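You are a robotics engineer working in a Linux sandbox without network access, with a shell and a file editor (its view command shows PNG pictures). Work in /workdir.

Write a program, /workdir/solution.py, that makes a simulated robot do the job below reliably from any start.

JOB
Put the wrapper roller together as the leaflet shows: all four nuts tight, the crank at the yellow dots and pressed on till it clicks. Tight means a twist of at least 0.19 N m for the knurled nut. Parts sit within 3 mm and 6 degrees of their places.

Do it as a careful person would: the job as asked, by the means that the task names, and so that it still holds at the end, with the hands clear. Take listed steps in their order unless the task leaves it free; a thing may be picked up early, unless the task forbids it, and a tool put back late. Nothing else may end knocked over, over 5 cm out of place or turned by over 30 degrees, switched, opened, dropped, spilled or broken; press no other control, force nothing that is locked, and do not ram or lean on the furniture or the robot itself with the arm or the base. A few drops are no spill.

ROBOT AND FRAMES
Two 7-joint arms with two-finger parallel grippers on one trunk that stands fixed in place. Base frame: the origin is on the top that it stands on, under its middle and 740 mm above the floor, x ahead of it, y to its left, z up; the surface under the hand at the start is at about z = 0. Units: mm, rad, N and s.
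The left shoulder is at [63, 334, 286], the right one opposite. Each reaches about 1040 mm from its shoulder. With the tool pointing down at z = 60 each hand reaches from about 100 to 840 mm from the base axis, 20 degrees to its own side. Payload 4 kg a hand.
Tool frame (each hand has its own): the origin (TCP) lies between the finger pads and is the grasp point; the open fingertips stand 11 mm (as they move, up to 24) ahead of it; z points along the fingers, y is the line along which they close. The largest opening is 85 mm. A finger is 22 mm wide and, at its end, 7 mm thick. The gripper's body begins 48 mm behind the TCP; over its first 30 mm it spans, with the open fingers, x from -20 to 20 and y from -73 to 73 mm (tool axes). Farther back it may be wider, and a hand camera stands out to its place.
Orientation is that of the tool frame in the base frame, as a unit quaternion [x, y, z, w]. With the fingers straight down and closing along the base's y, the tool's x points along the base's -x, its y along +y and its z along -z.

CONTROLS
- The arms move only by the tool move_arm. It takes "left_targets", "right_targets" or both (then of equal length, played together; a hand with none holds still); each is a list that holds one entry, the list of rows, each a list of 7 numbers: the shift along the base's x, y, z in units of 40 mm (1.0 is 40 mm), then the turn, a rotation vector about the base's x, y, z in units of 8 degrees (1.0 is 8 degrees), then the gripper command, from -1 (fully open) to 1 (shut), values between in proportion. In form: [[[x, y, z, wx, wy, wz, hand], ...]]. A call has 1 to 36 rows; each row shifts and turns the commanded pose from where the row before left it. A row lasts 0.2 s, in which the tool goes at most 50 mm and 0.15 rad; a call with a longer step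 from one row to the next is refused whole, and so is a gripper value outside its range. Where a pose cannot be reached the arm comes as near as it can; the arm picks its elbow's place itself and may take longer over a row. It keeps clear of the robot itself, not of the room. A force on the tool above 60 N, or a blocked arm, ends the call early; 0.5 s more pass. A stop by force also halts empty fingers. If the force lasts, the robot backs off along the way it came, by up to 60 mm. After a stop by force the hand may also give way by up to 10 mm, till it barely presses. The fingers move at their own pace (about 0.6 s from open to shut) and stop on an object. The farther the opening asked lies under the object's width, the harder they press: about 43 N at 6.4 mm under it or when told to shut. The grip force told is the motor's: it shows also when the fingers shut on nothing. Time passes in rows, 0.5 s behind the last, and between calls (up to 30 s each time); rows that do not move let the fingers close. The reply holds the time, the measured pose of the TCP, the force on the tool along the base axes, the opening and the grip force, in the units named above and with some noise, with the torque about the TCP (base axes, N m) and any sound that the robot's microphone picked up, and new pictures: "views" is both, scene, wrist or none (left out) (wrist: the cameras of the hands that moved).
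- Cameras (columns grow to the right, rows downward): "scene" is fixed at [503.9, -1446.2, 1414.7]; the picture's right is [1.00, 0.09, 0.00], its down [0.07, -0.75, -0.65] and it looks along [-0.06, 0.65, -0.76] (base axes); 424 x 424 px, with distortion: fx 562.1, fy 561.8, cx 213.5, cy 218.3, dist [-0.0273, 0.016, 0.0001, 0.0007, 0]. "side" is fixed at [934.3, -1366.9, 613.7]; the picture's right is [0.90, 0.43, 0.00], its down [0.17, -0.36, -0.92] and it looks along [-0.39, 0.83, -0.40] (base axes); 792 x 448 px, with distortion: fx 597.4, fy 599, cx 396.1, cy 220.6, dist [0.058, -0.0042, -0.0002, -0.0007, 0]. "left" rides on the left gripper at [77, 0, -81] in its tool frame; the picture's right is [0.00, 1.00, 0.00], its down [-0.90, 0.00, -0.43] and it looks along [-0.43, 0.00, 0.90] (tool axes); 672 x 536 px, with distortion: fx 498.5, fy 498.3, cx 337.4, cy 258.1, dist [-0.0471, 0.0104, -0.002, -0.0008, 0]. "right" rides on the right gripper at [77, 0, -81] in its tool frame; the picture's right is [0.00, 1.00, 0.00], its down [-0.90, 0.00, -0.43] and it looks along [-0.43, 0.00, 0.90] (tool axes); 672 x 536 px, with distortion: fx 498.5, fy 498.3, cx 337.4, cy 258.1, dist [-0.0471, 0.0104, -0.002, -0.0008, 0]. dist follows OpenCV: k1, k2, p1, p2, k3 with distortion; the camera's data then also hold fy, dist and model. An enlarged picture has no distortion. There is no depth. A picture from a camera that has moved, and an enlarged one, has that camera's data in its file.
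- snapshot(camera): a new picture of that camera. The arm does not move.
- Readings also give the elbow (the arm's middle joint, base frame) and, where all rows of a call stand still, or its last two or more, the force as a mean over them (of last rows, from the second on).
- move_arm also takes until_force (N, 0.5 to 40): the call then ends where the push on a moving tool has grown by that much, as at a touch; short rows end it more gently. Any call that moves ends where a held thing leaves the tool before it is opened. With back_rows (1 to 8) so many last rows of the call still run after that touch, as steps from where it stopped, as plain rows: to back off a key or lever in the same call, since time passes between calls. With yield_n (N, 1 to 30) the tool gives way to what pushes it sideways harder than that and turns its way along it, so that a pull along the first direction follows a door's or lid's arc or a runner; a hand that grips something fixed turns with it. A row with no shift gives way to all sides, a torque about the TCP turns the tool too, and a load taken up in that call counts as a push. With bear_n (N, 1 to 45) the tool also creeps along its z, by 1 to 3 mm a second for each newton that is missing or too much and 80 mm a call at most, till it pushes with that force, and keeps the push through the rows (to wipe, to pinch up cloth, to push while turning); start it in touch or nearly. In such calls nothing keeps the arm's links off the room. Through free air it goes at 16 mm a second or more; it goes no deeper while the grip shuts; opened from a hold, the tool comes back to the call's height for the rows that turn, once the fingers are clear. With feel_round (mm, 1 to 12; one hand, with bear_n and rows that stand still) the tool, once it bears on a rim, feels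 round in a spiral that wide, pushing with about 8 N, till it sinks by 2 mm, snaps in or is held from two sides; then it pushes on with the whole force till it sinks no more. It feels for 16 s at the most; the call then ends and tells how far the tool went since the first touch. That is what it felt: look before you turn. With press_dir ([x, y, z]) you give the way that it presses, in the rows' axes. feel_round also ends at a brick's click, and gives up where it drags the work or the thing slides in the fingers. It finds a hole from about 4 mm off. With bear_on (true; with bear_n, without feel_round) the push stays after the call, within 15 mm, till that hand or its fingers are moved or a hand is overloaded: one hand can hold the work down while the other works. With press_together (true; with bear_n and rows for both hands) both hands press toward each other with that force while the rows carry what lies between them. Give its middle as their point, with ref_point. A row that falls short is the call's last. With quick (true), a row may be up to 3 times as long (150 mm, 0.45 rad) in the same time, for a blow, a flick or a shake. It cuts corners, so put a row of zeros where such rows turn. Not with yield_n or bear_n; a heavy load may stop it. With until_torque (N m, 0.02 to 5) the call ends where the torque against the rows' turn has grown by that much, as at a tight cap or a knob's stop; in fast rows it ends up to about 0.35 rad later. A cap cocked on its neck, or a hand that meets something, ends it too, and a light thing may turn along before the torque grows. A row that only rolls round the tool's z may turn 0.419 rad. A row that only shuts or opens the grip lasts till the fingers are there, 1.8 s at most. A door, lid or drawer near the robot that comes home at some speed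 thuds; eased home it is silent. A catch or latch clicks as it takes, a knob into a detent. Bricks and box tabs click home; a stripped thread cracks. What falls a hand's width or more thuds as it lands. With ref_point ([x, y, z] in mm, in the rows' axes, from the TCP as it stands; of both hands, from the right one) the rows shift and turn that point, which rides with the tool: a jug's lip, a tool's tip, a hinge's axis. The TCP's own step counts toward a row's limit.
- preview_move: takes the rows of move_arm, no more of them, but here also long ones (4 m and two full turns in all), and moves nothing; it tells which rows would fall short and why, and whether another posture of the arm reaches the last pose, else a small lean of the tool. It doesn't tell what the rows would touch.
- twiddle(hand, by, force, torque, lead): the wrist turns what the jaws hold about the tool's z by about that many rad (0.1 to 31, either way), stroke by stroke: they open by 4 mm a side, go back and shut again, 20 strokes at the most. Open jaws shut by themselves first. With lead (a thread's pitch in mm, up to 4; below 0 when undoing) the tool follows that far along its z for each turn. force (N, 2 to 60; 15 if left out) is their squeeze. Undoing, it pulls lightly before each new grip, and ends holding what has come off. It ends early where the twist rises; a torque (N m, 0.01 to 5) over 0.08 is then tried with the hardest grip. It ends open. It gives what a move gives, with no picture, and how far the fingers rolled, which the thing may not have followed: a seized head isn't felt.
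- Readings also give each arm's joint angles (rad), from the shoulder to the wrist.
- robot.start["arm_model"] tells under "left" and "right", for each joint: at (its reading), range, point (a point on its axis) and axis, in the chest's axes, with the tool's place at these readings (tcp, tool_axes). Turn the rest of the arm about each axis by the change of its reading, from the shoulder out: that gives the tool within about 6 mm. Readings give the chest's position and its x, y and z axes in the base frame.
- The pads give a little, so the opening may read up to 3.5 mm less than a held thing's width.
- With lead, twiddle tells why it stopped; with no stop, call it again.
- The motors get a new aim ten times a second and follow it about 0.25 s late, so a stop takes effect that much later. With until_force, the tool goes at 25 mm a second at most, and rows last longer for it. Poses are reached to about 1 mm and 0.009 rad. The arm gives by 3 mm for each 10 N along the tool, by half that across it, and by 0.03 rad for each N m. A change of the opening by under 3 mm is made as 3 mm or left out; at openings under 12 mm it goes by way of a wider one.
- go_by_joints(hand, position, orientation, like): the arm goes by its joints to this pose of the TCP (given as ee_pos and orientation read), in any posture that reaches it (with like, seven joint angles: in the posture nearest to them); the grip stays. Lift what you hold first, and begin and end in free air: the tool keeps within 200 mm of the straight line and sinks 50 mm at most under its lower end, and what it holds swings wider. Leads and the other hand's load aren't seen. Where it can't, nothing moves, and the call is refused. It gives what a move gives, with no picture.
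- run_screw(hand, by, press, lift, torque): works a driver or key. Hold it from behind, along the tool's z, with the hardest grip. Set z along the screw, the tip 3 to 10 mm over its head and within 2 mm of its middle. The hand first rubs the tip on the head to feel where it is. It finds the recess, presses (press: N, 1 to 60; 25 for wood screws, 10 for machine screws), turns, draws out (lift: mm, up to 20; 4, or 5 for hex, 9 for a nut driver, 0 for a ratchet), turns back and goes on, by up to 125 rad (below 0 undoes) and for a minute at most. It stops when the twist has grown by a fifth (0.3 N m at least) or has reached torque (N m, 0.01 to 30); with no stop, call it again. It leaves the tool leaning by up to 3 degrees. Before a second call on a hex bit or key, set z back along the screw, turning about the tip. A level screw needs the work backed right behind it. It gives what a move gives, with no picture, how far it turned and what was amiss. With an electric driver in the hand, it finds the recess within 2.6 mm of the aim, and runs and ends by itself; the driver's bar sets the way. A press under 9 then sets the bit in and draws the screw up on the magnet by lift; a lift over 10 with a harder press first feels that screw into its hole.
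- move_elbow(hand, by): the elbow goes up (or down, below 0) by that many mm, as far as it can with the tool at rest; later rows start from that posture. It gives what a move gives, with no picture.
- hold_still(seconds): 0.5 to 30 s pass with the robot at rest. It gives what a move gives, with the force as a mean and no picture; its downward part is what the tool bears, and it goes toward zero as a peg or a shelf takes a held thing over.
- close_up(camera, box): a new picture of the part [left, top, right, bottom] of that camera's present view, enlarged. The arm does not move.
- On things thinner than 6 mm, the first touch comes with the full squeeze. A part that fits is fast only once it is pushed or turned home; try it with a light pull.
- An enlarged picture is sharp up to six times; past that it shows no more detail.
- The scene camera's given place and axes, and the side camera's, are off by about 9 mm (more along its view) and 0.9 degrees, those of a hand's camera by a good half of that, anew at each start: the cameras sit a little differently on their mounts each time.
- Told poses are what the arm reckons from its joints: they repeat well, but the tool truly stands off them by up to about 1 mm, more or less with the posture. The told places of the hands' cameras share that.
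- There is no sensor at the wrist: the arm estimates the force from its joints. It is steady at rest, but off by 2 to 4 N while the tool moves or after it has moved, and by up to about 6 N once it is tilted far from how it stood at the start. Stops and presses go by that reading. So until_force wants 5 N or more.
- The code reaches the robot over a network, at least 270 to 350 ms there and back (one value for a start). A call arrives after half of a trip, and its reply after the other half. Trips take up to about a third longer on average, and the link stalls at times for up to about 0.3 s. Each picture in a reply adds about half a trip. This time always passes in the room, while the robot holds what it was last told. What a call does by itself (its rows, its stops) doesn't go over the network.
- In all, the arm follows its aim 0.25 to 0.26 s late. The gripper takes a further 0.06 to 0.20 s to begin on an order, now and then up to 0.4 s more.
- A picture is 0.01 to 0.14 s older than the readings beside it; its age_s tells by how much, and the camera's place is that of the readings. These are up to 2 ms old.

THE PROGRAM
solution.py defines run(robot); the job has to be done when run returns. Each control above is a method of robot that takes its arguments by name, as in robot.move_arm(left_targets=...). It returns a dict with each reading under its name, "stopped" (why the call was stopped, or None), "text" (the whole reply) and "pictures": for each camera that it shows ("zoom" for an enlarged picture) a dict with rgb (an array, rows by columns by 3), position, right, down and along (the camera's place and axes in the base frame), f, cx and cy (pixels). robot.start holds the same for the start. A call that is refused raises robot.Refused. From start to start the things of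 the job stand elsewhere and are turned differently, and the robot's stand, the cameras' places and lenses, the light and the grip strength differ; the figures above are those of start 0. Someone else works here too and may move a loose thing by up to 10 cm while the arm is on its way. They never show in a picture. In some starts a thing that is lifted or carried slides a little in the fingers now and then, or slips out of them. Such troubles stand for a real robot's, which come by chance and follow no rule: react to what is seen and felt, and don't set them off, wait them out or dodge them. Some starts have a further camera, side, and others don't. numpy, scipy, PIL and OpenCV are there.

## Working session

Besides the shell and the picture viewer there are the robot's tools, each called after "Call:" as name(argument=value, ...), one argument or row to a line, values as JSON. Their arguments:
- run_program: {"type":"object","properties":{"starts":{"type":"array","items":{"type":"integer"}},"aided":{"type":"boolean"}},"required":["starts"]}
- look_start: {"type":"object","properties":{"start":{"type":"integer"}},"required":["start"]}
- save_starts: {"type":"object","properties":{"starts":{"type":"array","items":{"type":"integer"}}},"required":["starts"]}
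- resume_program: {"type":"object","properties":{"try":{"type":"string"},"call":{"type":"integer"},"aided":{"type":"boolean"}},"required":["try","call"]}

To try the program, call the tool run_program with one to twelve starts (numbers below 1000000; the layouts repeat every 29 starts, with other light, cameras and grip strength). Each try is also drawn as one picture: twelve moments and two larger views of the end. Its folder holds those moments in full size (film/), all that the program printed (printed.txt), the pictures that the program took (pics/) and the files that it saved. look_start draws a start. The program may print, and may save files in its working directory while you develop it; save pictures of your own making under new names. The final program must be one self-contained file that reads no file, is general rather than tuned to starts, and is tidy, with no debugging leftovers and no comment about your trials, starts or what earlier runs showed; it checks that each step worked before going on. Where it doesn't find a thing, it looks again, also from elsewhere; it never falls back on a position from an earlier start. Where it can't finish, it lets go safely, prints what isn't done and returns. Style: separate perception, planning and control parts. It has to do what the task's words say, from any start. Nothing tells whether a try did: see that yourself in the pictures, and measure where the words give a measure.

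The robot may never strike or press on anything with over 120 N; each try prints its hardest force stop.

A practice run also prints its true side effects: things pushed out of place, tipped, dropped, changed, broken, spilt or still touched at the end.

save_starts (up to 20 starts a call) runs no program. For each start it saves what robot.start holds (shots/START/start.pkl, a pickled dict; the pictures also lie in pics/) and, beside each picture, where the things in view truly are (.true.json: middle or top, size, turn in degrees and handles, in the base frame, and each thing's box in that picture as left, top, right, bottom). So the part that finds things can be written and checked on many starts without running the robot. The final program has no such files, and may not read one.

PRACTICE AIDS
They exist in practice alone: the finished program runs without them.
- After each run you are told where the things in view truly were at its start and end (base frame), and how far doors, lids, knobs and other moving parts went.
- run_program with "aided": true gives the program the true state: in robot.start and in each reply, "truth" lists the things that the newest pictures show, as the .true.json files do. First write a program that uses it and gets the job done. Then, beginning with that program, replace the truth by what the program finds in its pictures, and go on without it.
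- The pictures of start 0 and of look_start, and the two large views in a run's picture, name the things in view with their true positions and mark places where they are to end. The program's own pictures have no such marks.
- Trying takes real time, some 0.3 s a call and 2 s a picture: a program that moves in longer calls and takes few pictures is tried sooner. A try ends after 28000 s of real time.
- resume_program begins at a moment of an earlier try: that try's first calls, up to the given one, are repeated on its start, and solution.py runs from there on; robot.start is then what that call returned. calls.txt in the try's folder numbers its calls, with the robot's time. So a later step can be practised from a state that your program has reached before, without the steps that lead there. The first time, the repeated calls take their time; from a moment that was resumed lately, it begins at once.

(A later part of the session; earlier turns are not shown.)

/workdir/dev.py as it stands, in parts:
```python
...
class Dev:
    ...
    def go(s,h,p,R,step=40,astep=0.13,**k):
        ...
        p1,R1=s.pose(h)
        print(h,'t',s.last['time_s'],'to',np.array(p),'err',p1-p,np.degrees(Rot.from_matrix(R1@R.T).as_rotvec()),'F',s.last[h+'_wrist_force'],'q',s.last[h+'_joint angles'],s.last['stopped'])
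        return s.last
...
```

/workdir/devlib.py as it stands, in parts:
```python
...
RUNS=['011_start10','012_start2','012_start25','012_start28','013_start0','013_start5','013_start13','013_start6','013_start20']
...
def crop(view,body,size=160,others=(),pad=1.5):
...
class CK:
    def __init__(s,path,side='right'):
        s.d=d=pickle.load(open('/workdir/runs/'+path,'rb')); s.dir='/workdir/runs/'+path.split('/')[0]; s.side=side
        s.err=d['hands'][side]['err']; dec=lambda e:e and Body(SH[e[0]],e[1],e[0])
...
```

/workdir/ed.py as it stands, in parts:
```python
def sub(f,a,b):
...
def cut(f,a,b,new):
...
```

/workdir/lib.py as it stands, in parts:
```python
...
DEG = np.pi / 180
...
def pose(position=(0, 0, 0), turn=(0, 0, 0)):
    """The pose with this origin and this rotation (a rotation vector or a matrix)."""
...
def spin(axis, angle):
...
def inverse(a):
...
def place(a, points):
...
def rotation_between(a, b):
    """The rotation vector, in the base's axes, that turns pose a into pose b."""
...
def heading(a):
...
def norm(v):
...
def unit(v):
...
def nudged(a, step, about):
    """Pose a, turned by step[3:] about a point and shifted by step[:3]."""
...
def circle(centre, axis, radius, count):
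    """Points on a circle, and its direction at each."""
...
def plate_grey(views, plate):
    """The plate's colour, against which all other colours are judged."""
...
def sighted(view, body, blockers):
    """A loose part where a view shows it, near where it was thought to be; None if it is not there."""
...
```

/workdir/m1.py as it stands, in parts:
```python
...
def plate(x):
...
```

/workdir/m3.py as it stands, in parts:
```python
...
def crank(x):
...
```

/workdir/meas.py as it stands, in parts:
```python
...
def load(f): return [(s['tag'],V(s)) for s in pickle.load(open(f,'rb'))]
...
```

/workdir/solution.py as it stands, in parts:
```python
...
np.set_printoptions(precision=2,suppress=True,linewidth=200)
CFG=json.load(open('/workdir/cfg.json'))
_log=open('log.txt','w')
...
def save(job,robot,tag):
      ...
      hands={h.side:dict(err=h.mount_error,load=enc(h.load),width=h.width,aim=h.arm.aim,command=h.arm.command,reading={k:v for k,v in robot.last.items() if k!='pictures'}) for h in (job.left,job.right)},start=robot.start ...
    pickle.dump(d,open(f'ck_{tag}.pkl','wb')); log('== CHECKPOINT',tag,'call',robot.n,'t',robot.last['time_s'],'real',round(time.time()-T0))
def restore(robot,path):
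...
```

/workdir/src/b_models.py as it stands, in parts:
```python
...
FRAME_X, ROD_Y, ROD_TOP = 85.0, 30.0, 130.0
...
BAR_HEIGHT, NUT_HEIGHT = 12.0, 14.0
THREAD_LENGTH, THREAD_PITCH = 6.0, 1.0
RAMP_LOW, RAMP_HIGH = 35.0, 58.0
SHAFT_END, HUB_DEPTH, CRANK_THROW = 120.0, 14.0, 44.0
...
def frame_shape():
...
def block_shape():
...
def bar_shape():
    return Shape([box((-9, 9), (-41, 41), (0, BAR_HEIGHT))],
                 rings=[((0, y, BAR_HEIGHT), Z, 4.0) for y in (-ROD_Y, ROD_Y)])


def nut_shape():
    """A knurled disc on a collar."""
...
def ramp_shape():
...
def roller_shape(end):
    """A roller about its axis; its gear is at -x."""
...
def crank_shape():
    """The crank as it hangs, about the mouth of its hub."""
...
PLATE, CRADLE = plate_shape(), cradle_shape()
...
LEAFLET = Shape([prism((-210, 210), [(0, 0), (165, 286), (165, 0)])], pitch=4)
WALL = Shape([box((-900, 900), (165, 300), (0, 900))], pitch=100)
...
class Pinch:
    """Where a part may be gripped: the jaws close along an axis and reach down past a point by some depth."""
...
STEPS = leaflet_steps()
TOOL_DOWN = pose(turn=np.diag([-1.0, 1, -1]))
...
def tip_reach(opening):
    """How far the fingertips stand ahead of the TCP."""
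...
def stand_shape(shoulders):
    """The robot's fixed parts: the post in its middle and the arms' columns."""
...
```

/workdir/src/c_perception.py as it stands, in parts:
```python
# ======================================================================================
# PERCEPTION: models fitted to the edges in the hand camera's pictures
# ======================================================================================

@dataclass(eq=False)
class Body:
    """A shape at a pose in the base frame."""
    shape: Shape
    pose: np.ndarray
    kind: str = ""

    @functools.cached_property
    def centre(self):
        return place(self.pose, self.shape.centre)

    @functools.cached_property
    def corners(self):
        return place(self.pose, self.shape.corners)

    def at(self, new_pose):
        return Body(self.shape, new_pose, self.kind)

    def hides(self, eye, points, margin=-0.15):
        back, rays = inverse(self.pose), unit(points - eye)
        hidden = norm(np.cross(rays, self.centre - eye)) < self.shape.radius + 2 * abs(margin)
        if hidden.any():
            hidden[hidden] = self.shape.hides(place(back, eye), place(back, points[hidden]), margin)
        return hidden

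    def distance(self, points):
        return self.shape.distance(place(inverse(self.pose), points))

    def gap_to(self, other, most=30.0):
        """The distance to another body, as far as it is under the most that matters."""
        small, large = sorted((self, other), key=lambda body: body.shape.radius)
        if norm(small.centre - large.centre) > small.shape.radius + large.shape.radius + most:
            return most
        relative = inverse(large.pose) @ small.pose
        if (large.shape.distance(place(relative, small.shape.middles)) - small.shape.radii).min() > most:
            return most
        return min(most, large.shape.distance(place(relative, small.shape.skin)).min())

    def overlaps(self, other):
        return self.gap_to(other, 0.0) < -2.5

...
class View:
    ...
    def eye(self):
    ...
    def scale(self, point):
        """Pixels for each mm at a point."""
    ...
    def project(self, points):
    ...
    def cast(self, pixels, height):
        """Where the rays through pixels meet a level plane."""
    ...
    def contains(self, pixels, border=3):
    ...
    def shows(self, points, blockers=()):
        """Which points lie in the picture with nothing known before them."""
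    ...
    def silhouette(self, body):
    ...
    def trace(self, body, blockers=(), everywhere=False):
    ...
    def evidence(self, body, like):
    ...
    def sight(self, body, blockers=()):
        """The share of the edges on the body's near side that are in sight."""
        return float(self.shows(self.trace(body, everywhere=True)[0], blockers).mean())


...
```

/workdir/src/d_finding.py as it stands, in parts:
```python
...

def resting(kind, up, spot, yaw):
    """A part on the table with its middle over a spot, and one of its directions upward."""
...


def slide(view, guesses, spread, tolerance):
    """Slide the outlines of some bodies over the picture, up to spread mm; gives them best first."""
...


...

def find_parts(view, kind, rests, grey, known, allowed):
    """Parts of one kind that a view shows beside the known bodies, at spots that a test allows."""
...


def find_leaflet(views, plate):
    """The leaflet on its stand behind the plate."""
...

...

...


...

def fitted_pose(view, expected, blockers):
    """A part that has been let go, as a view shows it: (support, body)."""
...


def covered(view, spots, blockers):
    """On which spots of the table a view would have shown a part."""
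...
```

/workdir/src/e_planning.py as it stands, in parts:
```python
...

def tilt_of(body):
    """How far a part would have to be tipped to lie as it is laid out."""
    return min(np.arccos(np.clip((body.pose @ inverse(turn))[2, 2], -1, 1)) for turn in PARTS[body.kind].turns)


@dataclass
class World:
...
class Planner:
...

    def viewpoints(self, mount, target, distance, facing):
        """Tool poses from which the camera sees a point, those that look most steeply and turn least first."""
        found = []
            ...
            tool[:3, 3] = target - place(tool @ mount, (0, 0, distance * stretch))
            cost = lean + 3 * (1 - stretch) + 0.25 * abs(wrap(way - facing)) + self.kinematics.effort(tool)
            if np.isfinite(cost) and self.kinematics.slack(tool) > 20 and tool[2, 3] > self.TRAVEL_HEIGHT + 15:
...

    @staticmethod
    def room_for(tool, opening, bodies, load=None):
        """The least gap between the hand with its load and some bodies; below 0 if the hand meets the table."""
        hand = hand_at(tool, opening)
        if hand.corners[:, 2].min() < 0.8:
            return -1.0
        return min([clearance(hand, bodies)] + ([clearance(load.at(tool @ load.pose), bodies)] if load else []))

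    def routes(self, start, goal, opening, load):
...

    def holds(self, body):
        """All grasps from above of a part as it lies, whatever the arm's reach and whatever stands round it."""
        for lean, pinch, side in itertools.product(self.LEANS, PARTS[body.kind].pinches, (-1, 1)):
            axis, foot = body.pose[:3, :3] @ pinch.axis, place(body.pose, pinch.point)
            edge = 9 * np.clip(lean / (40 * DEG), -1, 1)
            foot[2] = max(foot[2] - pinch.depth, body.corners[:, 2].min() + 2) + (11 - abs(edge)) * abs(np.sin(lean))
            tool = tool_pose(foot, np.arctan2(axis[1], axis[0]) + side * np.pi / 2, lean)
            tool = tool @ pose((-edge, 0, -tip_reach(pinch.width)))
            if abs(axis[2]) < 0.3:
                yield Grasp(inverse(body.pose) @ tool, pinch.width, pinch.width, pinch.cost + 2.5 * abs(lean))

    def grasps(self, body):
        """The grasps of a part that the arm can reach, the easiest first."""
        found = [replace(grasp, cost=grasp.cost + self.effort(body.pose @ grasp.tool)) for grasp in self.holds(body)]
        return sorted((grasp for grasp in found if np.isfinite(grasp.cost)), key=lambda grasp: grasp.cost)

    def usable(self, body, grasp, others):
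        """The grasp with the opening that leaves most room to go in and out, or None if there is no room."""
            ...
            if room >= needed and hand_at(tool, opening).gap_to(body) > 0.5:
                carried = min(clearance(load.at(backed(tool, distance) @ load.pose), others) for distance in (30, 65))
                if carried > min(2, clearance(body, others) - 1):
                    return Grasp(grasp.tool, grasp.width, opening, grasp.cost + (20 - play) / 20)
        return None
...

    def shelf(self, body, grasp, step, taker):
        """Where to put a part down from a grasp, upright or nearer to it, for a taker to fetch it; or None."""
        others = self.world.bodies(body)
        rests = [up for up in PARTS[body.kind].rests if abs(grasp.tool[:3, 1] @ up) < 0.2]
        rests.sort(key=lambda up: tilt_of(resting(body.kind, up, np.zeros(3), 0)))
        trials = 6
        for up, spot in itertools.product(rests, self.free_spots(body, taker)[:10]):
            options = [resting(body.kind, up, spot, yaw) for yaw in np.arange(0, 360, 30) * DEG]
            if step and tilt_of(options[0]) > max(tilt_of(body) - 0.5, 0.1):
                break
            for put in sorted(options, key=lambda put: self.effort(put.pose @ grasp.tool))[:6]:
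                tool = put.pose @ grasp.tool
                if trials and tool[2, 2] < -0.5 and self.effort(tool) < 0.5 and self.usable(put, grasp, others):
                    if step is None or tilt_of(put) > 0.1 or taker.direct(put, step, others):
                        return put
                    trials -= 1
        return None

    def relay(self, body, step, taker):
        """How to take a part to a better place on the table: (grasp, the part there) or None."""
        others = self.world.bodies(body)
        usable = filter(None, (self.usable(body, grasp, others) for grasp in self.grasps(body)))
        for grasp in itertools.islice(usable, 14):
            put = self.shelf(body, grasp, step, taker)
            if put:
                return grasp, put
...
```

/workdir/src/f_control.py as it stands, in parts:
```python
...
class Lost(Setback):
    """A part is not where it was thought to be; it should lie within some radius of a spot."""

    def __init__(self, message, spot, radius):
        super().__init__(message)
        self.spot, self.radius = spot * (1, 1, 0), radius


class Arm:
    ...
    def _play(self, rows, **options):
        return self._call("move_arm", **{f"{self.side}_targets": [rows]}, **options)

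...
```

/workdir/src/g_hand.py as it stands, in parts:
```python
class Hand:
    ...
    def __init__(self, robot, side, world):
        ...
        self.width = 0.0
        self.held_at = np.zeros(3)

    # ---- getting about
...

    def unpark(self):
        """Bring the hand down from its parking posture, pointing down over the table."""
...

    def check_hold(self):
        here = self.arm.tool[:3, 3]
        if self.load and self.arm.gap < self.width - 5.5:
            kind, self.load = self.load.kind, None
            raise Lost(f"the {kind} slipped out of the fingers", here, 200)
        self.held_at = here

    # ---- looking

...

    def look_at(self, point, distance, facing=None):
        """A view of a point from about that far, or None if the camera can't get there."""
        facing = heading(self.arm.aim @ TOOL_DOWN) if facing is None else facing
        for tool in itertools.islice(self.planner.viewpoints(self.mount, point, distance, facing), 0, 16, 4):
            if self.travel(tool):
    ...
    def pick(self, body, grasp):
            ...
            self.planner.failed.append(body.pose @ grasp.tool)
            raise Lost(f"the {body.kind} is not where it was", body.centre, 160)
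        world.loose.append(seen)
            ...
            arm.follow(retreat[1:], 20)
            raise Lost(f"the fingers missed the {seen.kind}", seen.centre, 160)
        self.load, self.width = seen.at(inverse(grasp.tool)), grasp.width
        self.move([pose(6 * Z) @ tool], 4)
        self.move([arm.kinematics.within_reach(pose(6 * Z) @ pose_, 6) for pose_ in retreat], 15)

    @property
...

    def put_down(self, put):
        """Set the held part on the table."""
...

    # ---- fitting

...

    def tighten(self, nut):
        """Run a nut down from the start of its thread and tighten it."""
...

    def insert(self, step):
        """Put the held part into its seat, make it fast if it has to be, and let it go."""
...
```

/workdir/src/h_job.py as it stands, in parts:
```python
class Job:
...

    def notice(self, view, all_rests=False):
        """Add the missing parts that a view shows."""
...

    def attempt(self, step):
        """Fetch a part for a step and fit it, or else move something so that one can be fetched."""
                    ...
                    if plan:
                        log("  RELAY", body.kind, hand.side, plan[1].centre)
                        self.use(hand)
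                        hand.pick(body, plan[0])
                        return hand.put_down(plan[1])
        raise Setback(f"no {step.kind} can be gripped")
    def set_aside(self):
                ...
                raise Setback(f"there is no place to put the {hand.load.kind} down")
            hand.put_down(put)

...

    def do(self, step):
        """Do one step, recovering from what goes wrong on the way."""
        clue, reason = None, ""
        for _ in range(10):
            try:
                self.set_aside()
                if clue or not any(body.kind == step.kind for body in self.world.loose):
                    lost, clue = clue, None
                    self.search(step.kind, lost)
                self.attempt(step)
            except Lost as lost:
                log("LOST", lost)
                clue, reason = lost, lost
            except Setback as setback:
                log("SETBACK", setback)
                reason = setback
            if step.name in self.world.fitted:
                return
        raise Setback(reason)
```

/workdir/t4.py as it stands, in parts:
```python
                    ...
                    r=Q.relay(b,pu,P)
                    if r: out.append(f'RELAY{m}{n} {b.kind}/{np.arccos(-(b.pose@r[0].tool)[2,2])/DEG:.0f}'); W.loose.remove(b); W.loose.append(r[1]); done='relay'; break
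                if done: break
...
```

View /workdir/v/m.png

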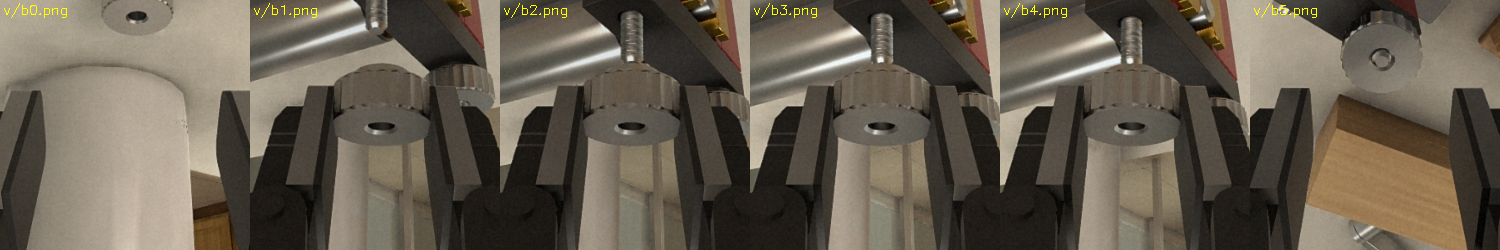

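```bash
cd /workdir && python3 - <<'E'
from ed import *
# ---------- models
sub('b_models.py','''rings=[((0, y, BAR_HEIGHT), Z, 4.0) for y in (-ROD_Y, ROD_Y)])''','''rings=[((0, y, z), Z, 4.0) for y in (-ROD_Y, ROD_Y) for z in (0, BAR_HEIGHT)])''')
cut('b_models.py','@dataclass\nclass Part:','@dataclass(eq=False)\nclass Step','''@dataclass
class Part:
    """A kind of part.

    It is sought by patches of its paint, of about this size and up to spread mm from its mark (or else its
    middle), and is taken as found with these shares of its edges and of its paint. It can be fitted after
    each of its turns, and may lie with any of its rests upward. A round part has a spindle.
    """
    shape: Shape
    paint: str
    patch: float
    spread: float
    proof: tuple
    turns: list
    rests: list
    pinches: list
    spindle: np.ndarray = None
    mark: np.ndarray = None

    def __post_init__(self):
        self.mark = self.shape.centre if self.mark is None else self.mark


def roller_part(end, paint):
    return Part(roller_shape(end), paint, 12, 16, (0.5, 0), NO_TURN, [Z],
                [Pinch((x, 0, 0), Y, 32, 9, abs(x) / 50) for x in (0, -20, 20)], X, -104.5 * X)


NO_TURN, HALF_TURN = [np.eye(4)], [np.eye(4), spin(Z, np.pi)]
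PARTS = {
    "frame": Part(frame_shape(), "red", 36, 30, (0.65, 0.3), HALF_TURN, [Z, X, Y, -Y, -X, -Z],
                  [Pinch((0, y, z), axis, width, 15, cost) for y in (-26.75, 26.75)
                   for z, axis, width, cost in ((72, X, 18, 0), (72, Y, 28.5, 0.6), (16, X, 18, 1))]),
    "block": Part(block_shape(), "brass", 16, 14, (0.55, 0.15), HALF_TURN, [Z, X, Y, -Y, -X, -Z],
                  [Pinch((0, 0, 24), X, 26, 9), Pinch((0, 0, 24), Y, 33, 9, 1.0)]),
    "bar": Part(bar_shape(), "black", 18, 35, (0.66, 0.15),
                HALF_TURN + [pose(BAR_HEIGHT * Z, np.pi * Y) @ turn for turn in HALF_TURN], [Z, X, -Z, -X],
                [Pinch((0, y, 6), X, 18, 4) for y in (-30, 0, 30)] + [Pinch((0, 0, 6), Z, BAR_HEIGHT, 2)]),
    "nut": Part(nut_shape(), "hole", 4.5, 7, (0.64, 0.02), [spin(Z, a * DEG) for a in range(0, 360, 30)], [Z, X, -X, -Z],
                [Pinch((0, 0, 8), spin(Z, a * DEG)[:3, 0], 25, 6) for a in range(0, 180, 30)], Z),
    "ramp": Part(ramp_shape(), "wood", 44, 50, (0.72, 0.6), NO_TURN, [Z],
                 [Pinch((x, 0, RAMP_LOW), Y, 40, 7, abs(x) / 50) for x in (0, -20, 20)]),
    "drive roller": roller_part(SHAFT_END, "brass"),
    "pressure roller": roller_part(100, "blue"),
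    "crank": Part(crank_shape(), "black", 18, 16, (0.58, 0.25), [spin(X, -np.pi / 2), spin(X, np.pi / 2)], [Y, -Y],
                  [Pinch((35, 0, -CRANK_THROW), Z, 20, 8), Pinch((50, 0, -CRANK_THROW), Y, 20, 8)],
                  mark=np.array([42, 0, -CRANK_THROW])),
}


''')
# ---------- finding
cut('d_finding.py','def resting(','def slide(','''def upward(up):
    """The turn that brings a direction to the top."""
    return pose(turn=Rotation.align_vectors([Z], [up])[0].as_matrix())


def resting(kind, up, spot, yaw):
    """A part on the table with its middle over a spot, and one of its directions upward."""
    shape, turn = PARTS[kind].shape, spin(Z, yaw) @ upward(up)
    shift = np.r_[spot[:2] - place(turn, shape.centre)[:2], -place(turn, shape.corners)[:, 2].min()]
    return Body(shape, pose(shift) @ turn, kind)


def tilt_of(body):
    """How far a part would have to be tipped to lie as it is laid out."""
    return min(np.arccos(np.clip((body.pose @ inverse(turn))[2, 2], -1, 1)) for turn in PARTS[body.kind].turns)


''')
sub('e_planning.py','''def tilt_of(body):
    """How far a part would have to be tipped to lie as it is laid out."""
    return min(np.arccos(np.clip((body.pose @ inverse(turn))[2, 2], -1, 1)) for turn in PARTS[body.kind].turns)


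''','')
cut('d_finding.py','def find_parts(','def find_leaflet','''def stray_paint(view, kind, grey, known):
    """Where a view shows a part's paint, and which pixels lie clear of some known bodies."""
    free = np.ones(view.rgb.shape[:2], np.uint8)
    for body in [view.hand] + known:
        free[view.silhouette(body)] = 0
    return paint_mask(view, PARTS[kind].paint, grey), cv2.erode(free, np.ones((5, 5))) > 0


def find_parts(view, kind, rests, grey, known, allowed):
    """Parts of one kind that a view shows on the table beside the known bodies, at spots that a test allows."""
    part = PARTS[kind]
    painted, free = stray_paint(view, kind, grey, known)
    left = (painted & free).astype(np.float32)
    blur = 0.5 * part.patch * view.scale(view.cast(view.middle, 0)[0])
    found = []
    for _ in range(25):
        _, peak, _, pixel = cv2.minMaxLoc(cv2.GaussianBlur(left, (0, 0), blur))
        if peak < 0.3:
            break
        cv2.circle(left, pixel, int(2.5 * blur), 0, -1)
        fits = []
        for up in rests:
            symmetry = sum(turn[2, 2] > 0.99 for turn in part.turns) if abs(up[2]) > 0.99 else 1
            guesses = [resting(kind, up, np.zeros(3), yaw) for yaw in np.arange(0, 2 * np.pi / symmetry, 7.5 * DEG)]
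            spot = view.cast(pixel, place(guesses[0].pose, part.mark)[2])[0]
            if allowed(spot):
                guesses = [guess.at(pose(spot - place(guess.pose, part.mark)) @ guess.pose) for guess in guesses]
                fits.append(best_fit(view, guesses, part.spread, known))
        support, body = max(fits, key=lambda pair: pair[0], default=(0, None))
        if support > part.proof[0] and view.sight(body, known) > 0.7 and not any(body.overlaps(b) for b in known + found):
            inside = view.silhouette(body) & free
            if np.sum(painted & inside) > part.proof[1] * np.sum(inside):
                found.append(body)
                left[cv2.dilate(inside.astype(np.uint8), np.ones((7, 7))) > 0] = 0
    return found


def joint_fit(views, guess, known, reach):
    """A body fitted freely to several views: (support, body)."""
    body = refine(views, guess, np.r_[[reach] * 3, [reach / guess.shape.radius] * 3], reach, known, rounds=8)
    sights = np.array([view.sight(body, known) for view in views])
    supports = np.array([view.support(body, known) for view in views])
    return float(sights @ supports / max(sights.sum(), 0.5 * len(views))), body


def paint_points(views, kind, grey, known, centre, count):
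    """Points in the room round a centre where several views show a part's paint, each with its best view."""
    part = PARTS[kind]
    pitch = min(part.patch / 2, 6)
    side = np.arange(-140, 141, pitch)
    points = np.stack(np.meshgrid(side + centre[0], side + centre[1], np.arange(5, ROD_TOP, pitch)), -1).reshape(-1, 3)
    alike = [body for body in known if body.kind in PARTS and PARTS[body.kind].paint == part.paint]
    votes = []
    for view in views:
        painted, free = stray_paint(view, kind, grey, alike)
        density = cv2.GaussianBlur((painted & free).astype(np.float32), (0, 0), 0.5 * part.patch * view.scale(centre))
        pixels = view.project(points)
        columns, rows = np.clip(np.round(pixels).astype(int), 0, view.size - 1).T
        votes.append(density[rows, columns] * view.contains(pixels))
    votes = np.array(votes)
    scores = np.sort(votes, 0)[-2:].prod(0) * (0.3 + votes.min(0))
    likely = np.flatnonzero(scores > 0.01)
    likely = likely[np.argsort(-scores[likely])][:20000]
    likely = likely[np.min([body.distance(points[likely]) for body in known], 0) > 1]
    for _ in range(count):
        if len(likely):
            best = likely[0]
            yield points[best], views[votes[:, best].argmax()]
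            likely = likely[norm(points[likely] - points[best]) > 1.2 * part.patch + 6]


def attitudes(kind):
    """Turns that cover all the ways in which a part may lie."""
    part = PARTS[kind]
    count = 130 if part.spindle is None else 50 + 8 * int(part.shape.radius)
    height, angle = 1 - (2 * np.arange(count) + 1) / count, np.arange(count) * np.pi * (3 - np.sqrt(5))
    ups = np.c_[np.sqrt(1 - height ** 2) * np.cos(angle), np.sqrt(1 - height ** 2) * np.sin(angle), height]
    if part.spindle is not None:
        return [inverse(upward(up)) @ upward(part.spindle) for up in ups]
    return [spin(Z, yaw) @ upward(up) for up in [*ups, *part.rests] for yaw in np.arange(0, 360, 18) * DEG]


def find_fallen(views, kind, grey, known, centre, guesses):
    """A part that lies in any way near a centre, or as one of some guesses has it; None if it is not seen."""
    part, turns = PARTS[kind], attitudes(kind)

    def agreement(body, like):
        return sum(view.evidence(body, like) for view in views)

    def possible(body):
        return body.corners[:, 2].min() > -4 and min(body.gap_to(other, 0.0) for other in known) > -5

    fits = [joint_fit(views, guess, known, 3) for guess in guesses]
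    for point, view in paint_points(views, kind, grey, known, centre, int(np.clip(5000 / len(turns), 3, 20))):
        if fits and max(support for support, _ in fits) > part.proof[0] + 0.05:
            break
        bodies = [Body(part.shape, pose(point - place(turn, part.mark)) @ turn, kind) for turn in turns]
        bodies = [body for body in bodies if body.corners[:, 2].min() > -0.3 * part.spread - 8]
        tolerance = min(0.12 * part.shape.radius, 6)
        for body in slide(view, bodies, 0.7 * part.spread, tolerance)[:len(turns) // 100 + 3]:
            ray = unit(body.centre - view.eye) * part.spread
            shifted = [body.at(pose(share * ray) @ body.pose) for share in np.linspace(-0.8, 0.8, 9)]
            fit = joint_fit(views, max(shifted, key=lambda guess: agreement(guess, body)), known, 1.5 * tolerance)[1]
            if possible(fit):
                fits.append(joint_fit(views, fit, known, 2))
    support, body = max(fits, key=lambda pair: pair[0], default=(0, None))
    log("  fallen", kind, round(support, 2), body and body.centre, body and body.pose[2, :3])
    return settled(body) if support > 0.8 * part.proof[0] else None


def settled(body):
    """A part's measured pose, tidied: a round part turned its usual way up, one on the table laid flat."""
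    part = PARTS[body.kind]
    if part.spindle is not None:
        options = [body.pose @ spin(part.spindle, angle) for angle in np.arange(360) * DEG]
        body = body.at(max(options, key=lambda option: option[2, :3] @ (Z if part.spindle[0] else X)))
    up = max(part.rests, key=lambda up: body.pose[2, :3] @ up)
    flat = resting(body.kind, up, body.centre, heading(body.pose @ inverse(upward(up))))
    return flat if norm(flat.corners - body.corners).max() < 3 else body


''')
cut('d_finding.py','def fitted_pose(','def covered(','''def misplacement(body, seat):
    """How far a part is from a seat, as the shift of its middle and the tilt (or turn) that matters."""
    part = PARTS[body.kind]
    shift = body.centre - place(seat, part.shape.centre)
    if part.spindle is not None:
        return shift, np.arccos(np.clip(body.pose[:3, :3] @ part.spindle @ seat[:3, :3] @ part.spindle, -1, 1))
    if body.kind == "crank":
        return (body.pose - seat)[:3, 3], np.arccos(np.clip(body.pose[:3, 0] @ seat[:3, 0], -1, 1))
    return shift, min(norm(rotation_between(body.pose, seat @ turn)) for turn in part.turns)


def hanging_crank(view, seat, blockers):
    """The crank on its shaft, swung as a view shows it."""
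    guesses = [Body(PARTS["crank"].shape, seat @ spin(X, angle * DEG), "crank") for angle in range(-45, 46, 5)]
    fits = [refine([view], guess, np.array([2, 0.5, 0.3, 0.1, 0.005, 0.005]), 3, blockers, seat[:3, :3], 6, seat[:3, 3])
            for guess in guesses]
    return max(fits, key=lambda fit: view.support(fit, blockers))


''')
sub('c_perception.py','''        return float(self.shows(self.trace(body, everywhere=True)[0], blockers).mean())''','''        seen = self.shows(self.trace(body, everywhere=True)[0], blockers)
        return float(seen.sum() / max(len(seen), 1))''')
# ---------- planning
cut('e_planning.py','    def holds(self, body):','    def grasps(self','''    def holds(self, body):
        """All grasps from above of a part as it lies, whatever the arm's reach and whatever stands round it."""
        for lean, pinch, side in itertools.product(self.LEANS, PARTS[body.kind].pinches, (-1, 1)):
            axis, foot = body.pose[:3, :3] @ pinch.axis, place(body.pose, pinch.point)
            slant = np.arcsin(np.clip(axis[2], -1, 1))
            if abs(slant) < 40 * DEG:
                level = body.at(nudged(body.pose, np.r_[np.zeros(3), slant * unit(np.cross(Z, axis))], foot))
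                edge = 9 * np.clip(lean / (40 * DEG), -1, 1)
                foot[2] = max(foot[2] - pinch.depth, level.corners[:, 2].min() + 2 + 12 * abs(slant))
                foot[2] += (11 - abs(edge)) * abs(np.sin(lean))
                tool = tool_pose(foot, np.arctan2(axis[1], axis[0]) + side * np.pi / 2, lean)
                tool = tool @ pose((-edge, 0, -tip_reach(pinch.width)))
                yield Grasp(inverse(level.pose) @ tool, pinch.width, pinch.width, pinch.cost + 2.5 * abs(lean))

''')
sub('e_planning.py','''                carried = min(clearance(load.at(backed(tool, distance) @ load.pose), others) for distance in (30, 65))
                if carried > min(2, clearance(body, others) - 1):
''','''                way_out = self.way_out(body, tool)[1:]
                carried = min(clearance(load.at(stage @ load.pose), others) for stage in way_out)
                if carried > min(2, clearance(body, others) - 1) and self.room_for(way_out[0], grasp.width, others) > 0:
''')
sub('e_planning.py','''    def usable(self''','''    @staticmethod
    def way_out(body, tool):
        """How a gripped part is lifted: off the table along the fingers, off anything else straight up."""
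        if body.corners[:, 2].min() > 5:
            return [pose(height * Z) @ tool for height in (6, 30, 65)]
        return [pose(6 * Z) @ backed(tool, distance) for distance in (0, 30, 65)]

    def usable(self''')
cut('e_planning.py','    def shelf(self','    def relay(self','''    def shelf(self, body, grasp, step, taker):
        """How to put a part down from a grasp, upright or nearer to it, for a taker to fetch it.

        Gives the part as it comes to rest and its pose for letting it go, or None. A part that is gripped
        across its top and bottom is let go on its edge, so that it falls onto its bottom.
        """
        others, jaws = self.world.bodies(body), grasp.tool[:3, 1]
        rests = [up for up in PARTS[body.kind].rests if abs(jaws @ up) < 0.2 or abs(jaws @ up) > 0.9 < abs(up[2])]
        rests.sort(key=lambda up: tilt_of(resting(body.kind, up, np.zeros(3), 0)))
        trials = 6
        for up, spot in itertools.product(rests, self.free_spots(body, taker)[:10]):
            if step and tilt_of(resting(body.kind, up, spot, 0)) > max(tilt_of(body) - 0.5, 0.1):
                break
            edge = unit(up - np.sign(grasp.tool[0, 2]) * X) if abs(jaws @ up) > 0.9 else up
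            options = [resting(body.kind, edge, spot, yaw) for yaw in np.arange(0, 360, 30) * DEG]
            for release in sorted(options, key=lambda option: self.effort(option.pose @ grasp.tool))[:6]:
                tool = release.pose @ grasp.tool
                if trials and tool[2, 2] < -0.5 and self.effort(tool) < 0.5 and self.usable(release, grasp, others):
                    put = resting(body.kind, up, spot, heading(release.pose @ inverse(upward(up))))
                    if step is None or tilt_of(put) > 0.1 or taker.direct(put, step, others):
                        return put, release.pose
                    trials -= 1
        return None

''')
sub('e_planning.py','''(grasp, the part there) or None."""''','''(grasp, how to put it down) or None."""''')
# ---------- control
sub('f_control.py','''    """A part is not where it was thought to be; it should lie within some radius of a spot."""

    def __init__(self, message, spot, radius):
        super().__init__(message)
        self.spot, self.radius = spot * (1, 1, 0), radius
''','''    """A part is not where it was thought to be; it should lie near a spot, and may have fallen there."""

    def __init__(self, message, kind, spot, fallen=True):
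        super().__init__(message)
        self.kind, self.spot, self.fallen = kind, spot * (1, 1, 0), fallen
''')
cut('g_hand.py','    def check_hold(self):','    # ---- looking','''    def check_hold(self):
        if self.load and self.arm.gap < self.width - 5.5:
            load, self.load = self.load.at(self.arm.tool @ self.load.pose), None
            raise Lost(f"the {load.kind} slipped out of the fingers", load.kind, load.centre)

''')
sub('g_hand.py','''        self.held_at = np.zeros(3)
''','')
sub('g_hand.py','''raise Lost(f"the {body.kind} is not where it was", body.centre, 160)''','''raise Lost(f"the {body.kind} is not where it was", body.kind, body.centre, body.corners[:, 2].min() > 1)''')
sub('g_hand.py','''raise Lost(f"the fingers missed the {seen.kind}", seen.centre, 160)''','''raise Lost(f"the fingers missed the {body.kind}", body.kind, seen.centre, seen.corners[:, 2].min() > 1)''')
sub('g_hand.py','''        self.move([pose(6 * Z) @ tool], 4)
        self.move([arm.kinematics.within_reach(pose(6 * Z) @ pose_, 6) for pose_ in retreat], 15)
''','''        way_out = [arm.kinematics.within_reach(stage, 6) for stage in self.planner.way_out(seen, tool)]
        self.move(way_out[:1], 4)
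        self.move(way_out[1:], 15)
''')
cut('g_hand.py','    def put_down(self','    # ---- fitting','''    def put_down(self, put, release):
        """Set the held part on the table."""
        arm = self.arm
        if not self.travel(backed(release @ inverse(self.load.pose), 45)):
            self.planner.failed.append(release @ inverse(self.load.pose))
            raise Setback("there is no way to a free spot")
        self.inspect_load(self.view())
        tool = release @ inverse(self.load.pose)
        self.move([pose(8 * Z) @ tool], 10)
        arm.follow([pose(-2 * Z) @ tool], 1.5, until_force=5)
        self.check_hold()
        self.let_go(18)
        self.world.loose.append(put)

''')
cut('g_hand.py','    def tighten(self',None,'''    def plumb(self, crank):
        """Close the fingers loosely round the crank's handle where it should hang."""
        arm, others = self.arm, self.world.bodies()
        for grasp in self.planner.grasps(crank):
            tool = crank.pose @ grasp.tool
            if min(self.planner.room_for(backed(tool, distance), 60, others + [crank]) for distance in (0, 30, 65)) > 3:
                arm.open_to(60)
                if self.travel(backed(tool, 65)) and not arm.follow([tool], 5, until_force=8):
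                    arm.settle(tool)
                    arm.open_to(30)
                    arm.open_to(22)
                    arm.open_to(40)
                arm.follow([backed(arm.aim, 40)], 8, until_force=15)
                return

    def tighten(self, nut):
        """Run a nut down from the start of its thread and tighten it; gives whether it is tight."""
        arm = self.arm
        arm.open_to(34)
        arm.follow([over_nut(nut, arm.aim)], 5, until_force=10)
        arm.settle(arm.aim)
        expected, rolled, tight = 2 * np.pi * THREAD_LENGTH / THREAD_PITCH, 0.0, False
        for _ in range(10):
            angle, stopped = arm.screw(float(np.clip(expected + 3 - rolled, 5, 21)),
                                       self.TIGHT if rolled < expected + 6 else self.TIGHT_ENOUGH)
            rolled += angle
            log("  screw", angle, stopped, arm.tool[:3, 3] - nut[:3, 3], arm.gap)
            tight = "torque asked" in stopped and rolled > expected - 7
            if tight or "nothing" in stopped or rolled > expected + 16:
                break
        arm.open_to(36)
        arm.follow([arm.kinematics.within_reach(backed(arm.aim, 40), 4)], 8, until_force=15)
        return tight

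    def insert(self, step):
        """Put the held part into its seat, make it fast if it has to be, and let it go."""
        arm = self.arm
        turn = self.present(step)
        for _ in range(3):
            goal, way = self.line_up(step, turn, step.entry + 4)
            if (self.press_on if step.kind == "crank" else self.feed)(goal, way, step.entry):
                break
            self.move([pose((step.entry + 4 - (arm.tool - goal)[:3, 3] @ way) * way) @ arm.aim], 5, until_force=20)
        else:
            self.planner.failed.append(goal)
            raise Setback(f"the {step.name} does not go in")
        if step.kind == "nut":
            nut, self.load = goal @ self.load.pose, None
            if not self.tighten(nut):
                raise Lost(f"the {step.name} did not get tight", step.kind, nut[:3, 3])
        else:
            self.let_go(25 if step.kind == "crank" else 8)
        self.confirm(step)

    def confirm(self, step):
        """Look whether a part that has been let go sits in its place; a crank is made to hang straight."""
        world, known = self.world, self.world.bodies()
        seat = world.plate.pose @ step.seat
        seen = body = Body(PARTS[step.kind].shape, seat, step.kind)
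        for _ in range(3 if step.kind == "crank" else 0):
            self.arm.rest(3)
            seen = hanging_crank(self.view(), seat, known)
            log("  crank hangs", rotation_between(seat, seen.pose) @ seat[:3, 0] / DEG, place(inverse(seat), seen.pose[:3, 3]))
            if norm(rotation_between(seat, seen.pose)) < 3 * DEG:
                break
            self.plumb(body)
        views = [self.view()]
        for turn in (90, -90, 180, None):
            support, seen = joint_fit(views, seen, known, 2.5)
            shift, tilt = misplacement(seen, seat)
            log("  confirm", round(support, 2), seat[:3, :3].T @ shift, tilt / DEG)
            if support > 0.45 and norm(shift) < (3 if len(views) > 1 else 4) and tilt < 5 * DEG:
                world.fitted[step.name] = body
                return
            if turn is not None:
                views += filter(None, [self.look_at(body.centre, 230, heading(views[0].hand.pose @ TOOL_DOWN) + turn * DEG)])
        raise Lost(f"the {step.name} does not sit in its place", step.kind, body.centre)
''')
# ---------- job
cut('h_job.py','    def notice(self','    def attempt(self','''    def notice(self, view, all_rests):
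        """Add the missing parts that a view shows."""
        world = self.world
        for kind in ("frame", "ramp", "block", "bar", "crank", "nut", "drive roller", "pressure roller"):
            if kind in world.missing():
                rests = PARTS[kind].rests
                rests = rests if all_rests or kind == "crank" else rests[:1]
                world.loose += find_parts(view, kind, rests, self.grey, world.bodies(), world.on_bench)

    def survey(self, centre, radius, views=(), all_rests=False):
        """Look over the table about a point until no part is missing."""
        world = self.world
        spots = world.spots(30)
        spots = spots[norm((spots - centre)[:, :2]) < radius]
        views = list(views)
        for _ in range(20):
            for view in views:
                self.notice(view, all_rests)
            for view in views:
                spots = spots[~covered(view, spots, world.bodies())]
            spots = spots[np.min([body.distance(spots + 5 * Z) for body in world.bodies()], 0) > 8]
            log("survey", len(spots), world.missing())
            if not world.missing() or not len(spots):
                return
            weights = np.exp(-2 * (norm(spots - centre) / radius) ** 2)
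            target = spots[np.argmax((norm(spots[:, None] - spots) < 150) @ weights)]
            views = list(filter(None, [self.hand.look_at(target, 430)]))
            spots = spots[norm(spots - target) > (45 if views else 100)]

    def examine(self, lost, step):
        """Look from several sides for a part that fell; it may have gone into its seat or onto its guides."""
        world, hand = self.world, self.hand
        facing = heading(hand.arm.aim @ TOOL_DOWN)
        views = [hand.look_at(lost.spot + 45 * Z, 320, facing + turn * DEG, -10 * DEG) for turn in (0, 110, -110)]
        views, known = list(filter(None, views)), world.bodies()
        seat = world.plate.pose @ step.seat
        guesses = []
        if lost.kind == step.kind != "crank" and norm((lost.spot - seat[:3, 3])[:2]) < 60:
            guesses = [Body(PARTS[step.kind].shape, pose(height * Z) @ seat, step.kind)
                       for height in np.arange(0, step.entry + step.release[2, 3] + 3, 3)]
        body = find_fallen(views, lost.kind, self.grey, known, lost.spot, guesses) if len(views) > 1 else None
        if body:
            shift, tilt = misplacement(body, seat)
            guided = guesses and norm(shift[:2]) < 3 and tilt < 6 * DEG
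            log("  examined", shift, tilt / DEG)
            if guided and step.kind == "nut" and abs(shift[2] - THREAD_LENGTH) < 3:
                hand.run_down(step)
            elif guided and step.kind != "nut" and abs(shift[2]) < 2.5:
                world.fitted[step.name] = body.at(seat)
            else:
                world.loose.append(body)
        return views

    def search(self, lost, step):
        """Look for what is missing, first where it was lost, then all over the table."""
        world = self.world
        views = []
        if lost:
            self.hand.clear_off()
            views = self.examine(lost, step) if lost.fallen else []
        if world.missing():
            self.use(self.right)
            if lost:
                self.survey(lost.spot, 260 if lost.fallen else 160, views, lost.fallen)
        for all_rests in (False, True):
            if step.kind in world.missing() and not any(body.kind == step.kind for body in world.loose):
                self.survey(world.plate.centre * (1, 1, 0), 620, all_rests=all_rests)

''')
sub('h_job.py','''                        log("  RELAY", body.kind, hand.side, plan[1].centre)''','''                        log("  RELAY", body.kind, hand.side, plan[1][0].centre)''')
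sub('h_job.py','return hand.put_down(plan[1])','return hand.put_down(*plan[1])')
sub('h_job.py','hand.put_down(put)','hand.put_down(*put)')
cut('h_job.py','    def do(self',None,'''    def do(self, step):
        """Do one step, recovering from what goes wrong on the way."""
        clue, reason = None, ""
        for _ in range(16):
            try:
                self.set_aside()
                if clue or not any(body.kind == step.kind for body in self.world.loose):
                    lost, clue = clue, None
                    self.search(lost, step)
                if step.name not in self.world.fitted:
                    self.attempt(step)
            except Lost as lost:
                log("LOST", lost)
                clue, reason = lost, lost
            except Setback as setback:
                log("SETBACK", setback)
                reason = setback
            if step.name in self.world.fitted:
                return
        raise Setback(reason)
''')
sub('g_hand.py','''    def unpark(self):''','''    def clear_off(self):
        """Draw the empty hand straight up from among the things."""
        arm = self.arm
        arm.follow([arm.kinematics.within_reach(pose(max(ROD_TOP + 45 - arm.aim[2, 3], 0) * Z) @ arm.aim, 6)], 8, until_force=15)

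    def unpark(self):''')
sub('g_hand.py','''    def insert(self, step):''','''    def run_down(self, step):
        """Tighten a nut that already sits on its rod."""
        nut = self.world.plate.pose @ step.seat @ step.release
        tools = [over_nut(nut, tool_pose(np.zeros(3), facing)) for facing in np.arange(0, 360, 30) * DEG]
        self.arm.open_to(40)
        if not self.travel(backed(min(tools, key=self.planner.effort), 40)) or not self.tighten(nut):
            raise Lost(f"the {step.name} did not get tight", step.kind, nut[:3, 3])
        self.confirm(step)

    def insert(self, step):''')
sub('g_hand.py','def look_at(self, point, distance, facing=None):','def look_at(self, point, distance, facing=None, lean=-22 * DEG):')
sub('g_hand.py','viewpoints(self.mount, point, distance, facing)','viewpoints(self.mount, point, distance, facing, lean)')
sub('e_planning.py','''    def viewpoints(self, mount, target, distance, facing):
        """Tool poses from which the camera sees a point, those that look most steeply and turn least first."""''','''    def viewpoints(self, mount, target, distance, facing, best_lean):
        """Tool poses from which the camera sees a point, first those that face and lean most nearly as asked."""''')
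sub('e_planning.py','''cost = lean + 3 * (1 - stretch)''','''cost = abs(lean - best_lean) + 3 * (1 - stretch)''')
E
cat > x_dev.py <<'E'
import pickle,time,json,os,sys,traceback,random
np.set_printoptions(precision=2,suppress=True,linewidth=200)
CFG=json.load(open('/workdir/cfg.json'))
START=int(os.getcwd().split('start')[-1])
_log=open('log.txt','w'); _trace=open('trace.txt','w'); G={}
def log(*w):
    print(*[round(float(x),2) if isinstance(x,(float,np.floating)) else x for x in w],file=_log,flush=True)
    if w[0] in('LOST','SETBACK') and 'job' in G: save(G['job'],G['robot'],'e%d'%G['robot'].n)
class Counted:
    def __init__(s,robot,n=0):
        s.r,s.n,s.start,s.Refused=robot,n,robot.start,robot.Refused; s.last=robot.start
        s.rng=random.Random(START); s.drops=CFG.get('chaos',0) if START>=CFG.get('chaos_from',1000) else 0
    def __getattr__(s,name):
        f=getattr(s.r,name)
        def call(**k):
            job=G.get('job'); h=job and job.hand
            if s.drops and h and h.load and name=='move_arm' and len(k)==1 and s.last[h.side+'_finger_gap']>h.width-4 and s.rng.random()<CFG.get('rate',0.04):
                rows=k[h.side+'_targets'][0]; cut=s.rng.randrange(len(rows)); s.drops-=1; s.n+=3
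                f(**{h.side+'_targets':[rows[:cut]+[[0]*6+[rows[0][6]]]]}); r=f(**{h.side+'_targets':[[[0]*6+[1-2*(h.width+6)/85]]*4]})
                log('CHAOS',h.load.kind,r[h.side+'_ee_pos'],'call',s.n)
                r=f(**{h.side+'_targets':[[[0]*6+[rows[0][6]]]]}); r['stopped']=r['stopped'] or 'the held thing left the tool'; s.last=r; return r
            s.n+=1
            r=f(**k)
            if 'time_s' in r:
                s.last=r; d=h.side if h else 'right'
                print(s.n,name,r['time_s'],r[d+'_ee_pos'],r[d+'_joint angles'],r[d+'_finger_gap'],r[d+'_gripper_force'],r[d+'_wrist_force'],str(r['stopped'])[:60],file=_trace,flush=True)
            return r
        return call
SH={'stand':None,'plate':PLATE,'cradle':CRADLE,'leaflet':LEAFLET,'wall':WALL,**{k:p.shape for k,p in PARTS.items()}}
def enc(b): return b and (b.kind,b.pose)
def dec(e): return e and Body(SH[e[0]],e[1],e[0])
def save(job,robot,tag):
    w=job.world
    d=dict(n=robot.n,room=[enc(b) for b in w.room[1:]],plate=enc(w.plate),loose=[enc(b) for b in w.loose],fitted={k:enc(b) for k,b in w.fitted.items()},grey=job.grey,side=job.hand.side,
      hands={h.side:dict(err=h.mount_error,load=enc(h.load),width=h.width,aim=h.arm.aim,command=h.arm.command,reading={k:v for k,v in robot.last.items() if k!='pictures'}) for h in (job.left,job.right)},start=robot.start)
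    pickle.dump(d,open(f'ck_{tag}.pkl','wb')); log('== CHECKPOINT',tag,'call',robot.n,'t',robot.last['time_s'],'real',round(time.time()-T0))
def restore(robot,path):
    d=pickle.load(open(path,'rb')); now=robot.start; robot.start=d['start']; robot.n=d['n']; job=Job(robot); w=job.world
    w.room+=[dec(e) for e in d['room']]; w.plate=dec(d['plate']); w.loose+=[dec(e) for e in d['loose']]; w.fitted.update({k:dec(e) for k,e in d['fitted'].items()}); job.grey=d['grey']
    for h in (job.left,job.right):
        e=d['hands'][h.side]; h.mount_error,h.load,h.width=e['err'],dec(e['load']),e['width']; h.arm.command,h.arm.reading=e['command'],now; robot.last=now; h.arm.aim=h.arm.tool; h.calibrated=norm(h.mount_error[:3,3])>0
        if h.side==d['side']: job.hand=h
    return job
T0=time.time()
def run(robot):
    robot=Counted(robot); G['robot']=robot
    try:
        if CFG.get('resume'): job=G['job']=restore(robot,'/workdir/runs/'+CFG['resume'])
        else: job=G['job']=Job(robot); job.prepare(); save(job,robot,'0')
        for i,step in enumerate(STEPS[:CFG.get('steps',99)]):
            if step.name not in job.world.fitted:
                log('STEP',step.name,'call',robot.n); job.do(step); save(job,robot,str(i+1))
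        if CFG.get('extra'): exec(open('/workdir/'+CFG['extra']).read(),dict(globals(),job=job,robot=robot))
        else: job.hand.park()
    except Exception as e:
        log(traceback.format_exc()[-900:]); print('FAILED',repr(e))
E
export OMP_NUM_THREADS=1 OPENBLAS_NUM_THREADS=1; python3 build.py x_dev.py; cat t3.py | head -40; cat >> devlib.py <<'E'
def full(c):
    st=c.d['start']; K=Kinematics(st,c.side)
    c.world.room.insert(0,Body(stand_shape([Kinematics(st,s).shoulder for s in('right','left')]),np.eye(4),'stand')); return Planner(K,c.world)
E
timeout 200 python3 t4.py 25 1 10
```

```text
from devlib import *
D=pickle.load(open('det0.pkl','rb'))+pickle.load(open('det1.pkl','rb'))
img=np.full((640,960,3),255,np.uint8)
for n,k in enumerate(('frame','ramp','block','bar','nut','crank')):
    ox,oy=n%3*320+10,n//3*320+10
    for g in range(11): cv2.line(img,(ox+g*30,oy),(ox+g*30,oy+300),(225,)*3); cv2.line(img,(ox,oy+g*30),(ox+300,oy+g*30),(225,)*3)
    cv2.putText(img,k,(ox,oy+14),0,.5,(0,0,0))
    for d in D:
        if d['kind']!=k: continue
        good=d['e'] is not None and norm(d['e'][0])<3 and abs(d['e'][1])<3
        c=(0,160,0) if good else (255,100,0) if d['e'] is not None else (0,0,255)
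        cv2.circle(img,(int(ox+300*d['sup']),int(oy+300*d['paint'])),2,c,-1 if d['share']>.7 else 1)
cv2.imwrite('v/a.png',img)Traceback (most recent call last):
  File "/workdir/t4.py", line 7, in <module>
    c=[b for b in W.loose if b.kind==step.kind]
                             ^^^^^^
AttributeError: 'tuple' object has no attribute 'kind'
```

```bash
cd /workdir && export OMP_NUM_THREADS=1 OPENBLAS_NUM_THREADS=1; sed -i 's/W.loose.append(r\[1\])/W.loose.append(r[1][0])/' t4.py; cat > t8.py <<'E'
from devlib import *
import sys,time
for r in RUNS:
    d,vs,plate=survey(r); grey=plate_grey(vs[:5],plate); W=World([],plate); s=int(r.split('start')[1]); t0=time.time()
    for v in vs:
        for kind in ("frame", "ramp", "block", "bar", "crank", "nut"):
            if kind in W.missing():
                rests=PARTS[kind].rests; rests=rests if kind=='crank' else rests[:1]
                f=find_parts(v,kind,rests,grey,W.bodies(),W.on_bench); W.loose+=f
                if f and kind=='crank': print('  crank',f[0].centre,round(v.support(f[0]),2),end='')
    print(r,len(vs),W.missing(),round(time.time()-t0),flush=True)
E
(timeout 250 python3 t4.py 25 1 10 > /tmp/a.txt 2>&1 & timeout 250 python3 t8.py; wait; cat /tmp/a.txt)
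```

```text
  crank [ 719.01 -490.81   10.  ] 0.65011_start10 14 ['drive roller', 'pressure roller'] 38
  crank [ 723.48 -412.64   10.  ] 0.61012_start2 14 ['drive roller', 'pressure roller'] 36
  crank [ 651.49 -241.29   10.  ] 0.63012_start25 14 ['drive roller', 'pressure roller'] 23
  crank [ 610.72 -291.94   10.  ] 0.65012_start28 15 ['nut', 'drive roller', 'pressure roller'] 25
  crank [ 691.75 -140.6    10.  ] 0.64013_start0 17 ['drive roller', 'pressure roller'] 27
  crank [ 714.53 -363.68   10.  ] 0.7013_start5 17 ['drive roller', 'pressure roller'] 28
013_start13 14 ['drive roller', 'pressure roller', 'crank'] 70
25 8s RELAYRR bar/45 L:ramp:0.1/0/20
1 5s RELAYRR block/45
10 4s R:bar:1.6/32/20
```

```bash
cd /workdir && export OMP_NUM_THREADS=1 && python3 - <<'E'
from devlib import *
ims=[]
for s in (1,21):
    c=CK(f'029_start{s}/ck_16.pkl'); n0=c.d['n']; b=[b for b in c.world.loose if b.kind=='crank'][0]
    ns=[int(f[-13:-10]) for f in sorted(glob.glob(c.dir+'/pics/*_right.png'))]; ns=[n for n in ns if n>n0]
    v=c.view(ns[0],40); b=sighted(v,b,[]); print(v.support(b)); cv2.imwrite(f'v/a{s}.png',crop(v,b,520,pad=1.05))
d,vs,plate=survey('013_start13'); grey=plate_grey(vs[:5],plate)
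for i,v in enumerate(vs):
    p=PARTS['crank']; old=p.proof; p.proof=(0.4,0.2)
    for b in find_parts(v,'crank',p.rests,grey,[plate],lambda q:True): 
        print(i,b.centre,v.support(b))
        if v.support(b)>.5: cv2.imwrite('v/a3.png',crop(v,b,520,pad=1.05))
E
python3 mont.py v/m.png 3 1.0 v/a1.png v/a21.png v/a3.png
```

```text
Traceback (most recent call last):
  File "<stdin>", line 6, in <module>
  File "/workdir/lib.py", line 592, in support
    _, pixels, normals = self.trace(body, blockers)
                         ~~~~~~~~~~^^^^^^^^^^^^^^^^
  File "/workdir/lib.py", line 554, in trace
    points, directions = body.shape.edges(place(inverse(body.pose), self.eye))
                         ^^^^^^^^^^
AttributeError: 'NoneType' object has no attribute 'shape'
[ WARN:0@0.023] global loadsave.cpp:275 findDecoder imread_('v/a3.png'): can't open/read file: check file path/integrity
Traceback (most recent call last):
  File "/workdir/mont.py", line 18, in <module>
    mont(sys.argv[4:],sys.argv[1],int(sys.argv[2]),float(sys.argv[3]))
    ~~~~^^^^^^^^^^^^^^^^^^^^^^^^^^^^^^^^^^^^^^^^^^^^^^^^^^^^^^^^^^^^^^
  File "/workdir/mont.py", line 7, in mont
    im=cv2.resize(im,None,fx=scale,fy=scale,interpolation=cv2.INTER_CUBIC if scale>1 else cv2.INTER_AREA)
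cv2.error: OpenCV(4.12.0) /io/opencv/modules/imgproc/src/resize.cpp:4208: error: (-215:Assertion failed) !ssize.empty() in function 'resize'
```

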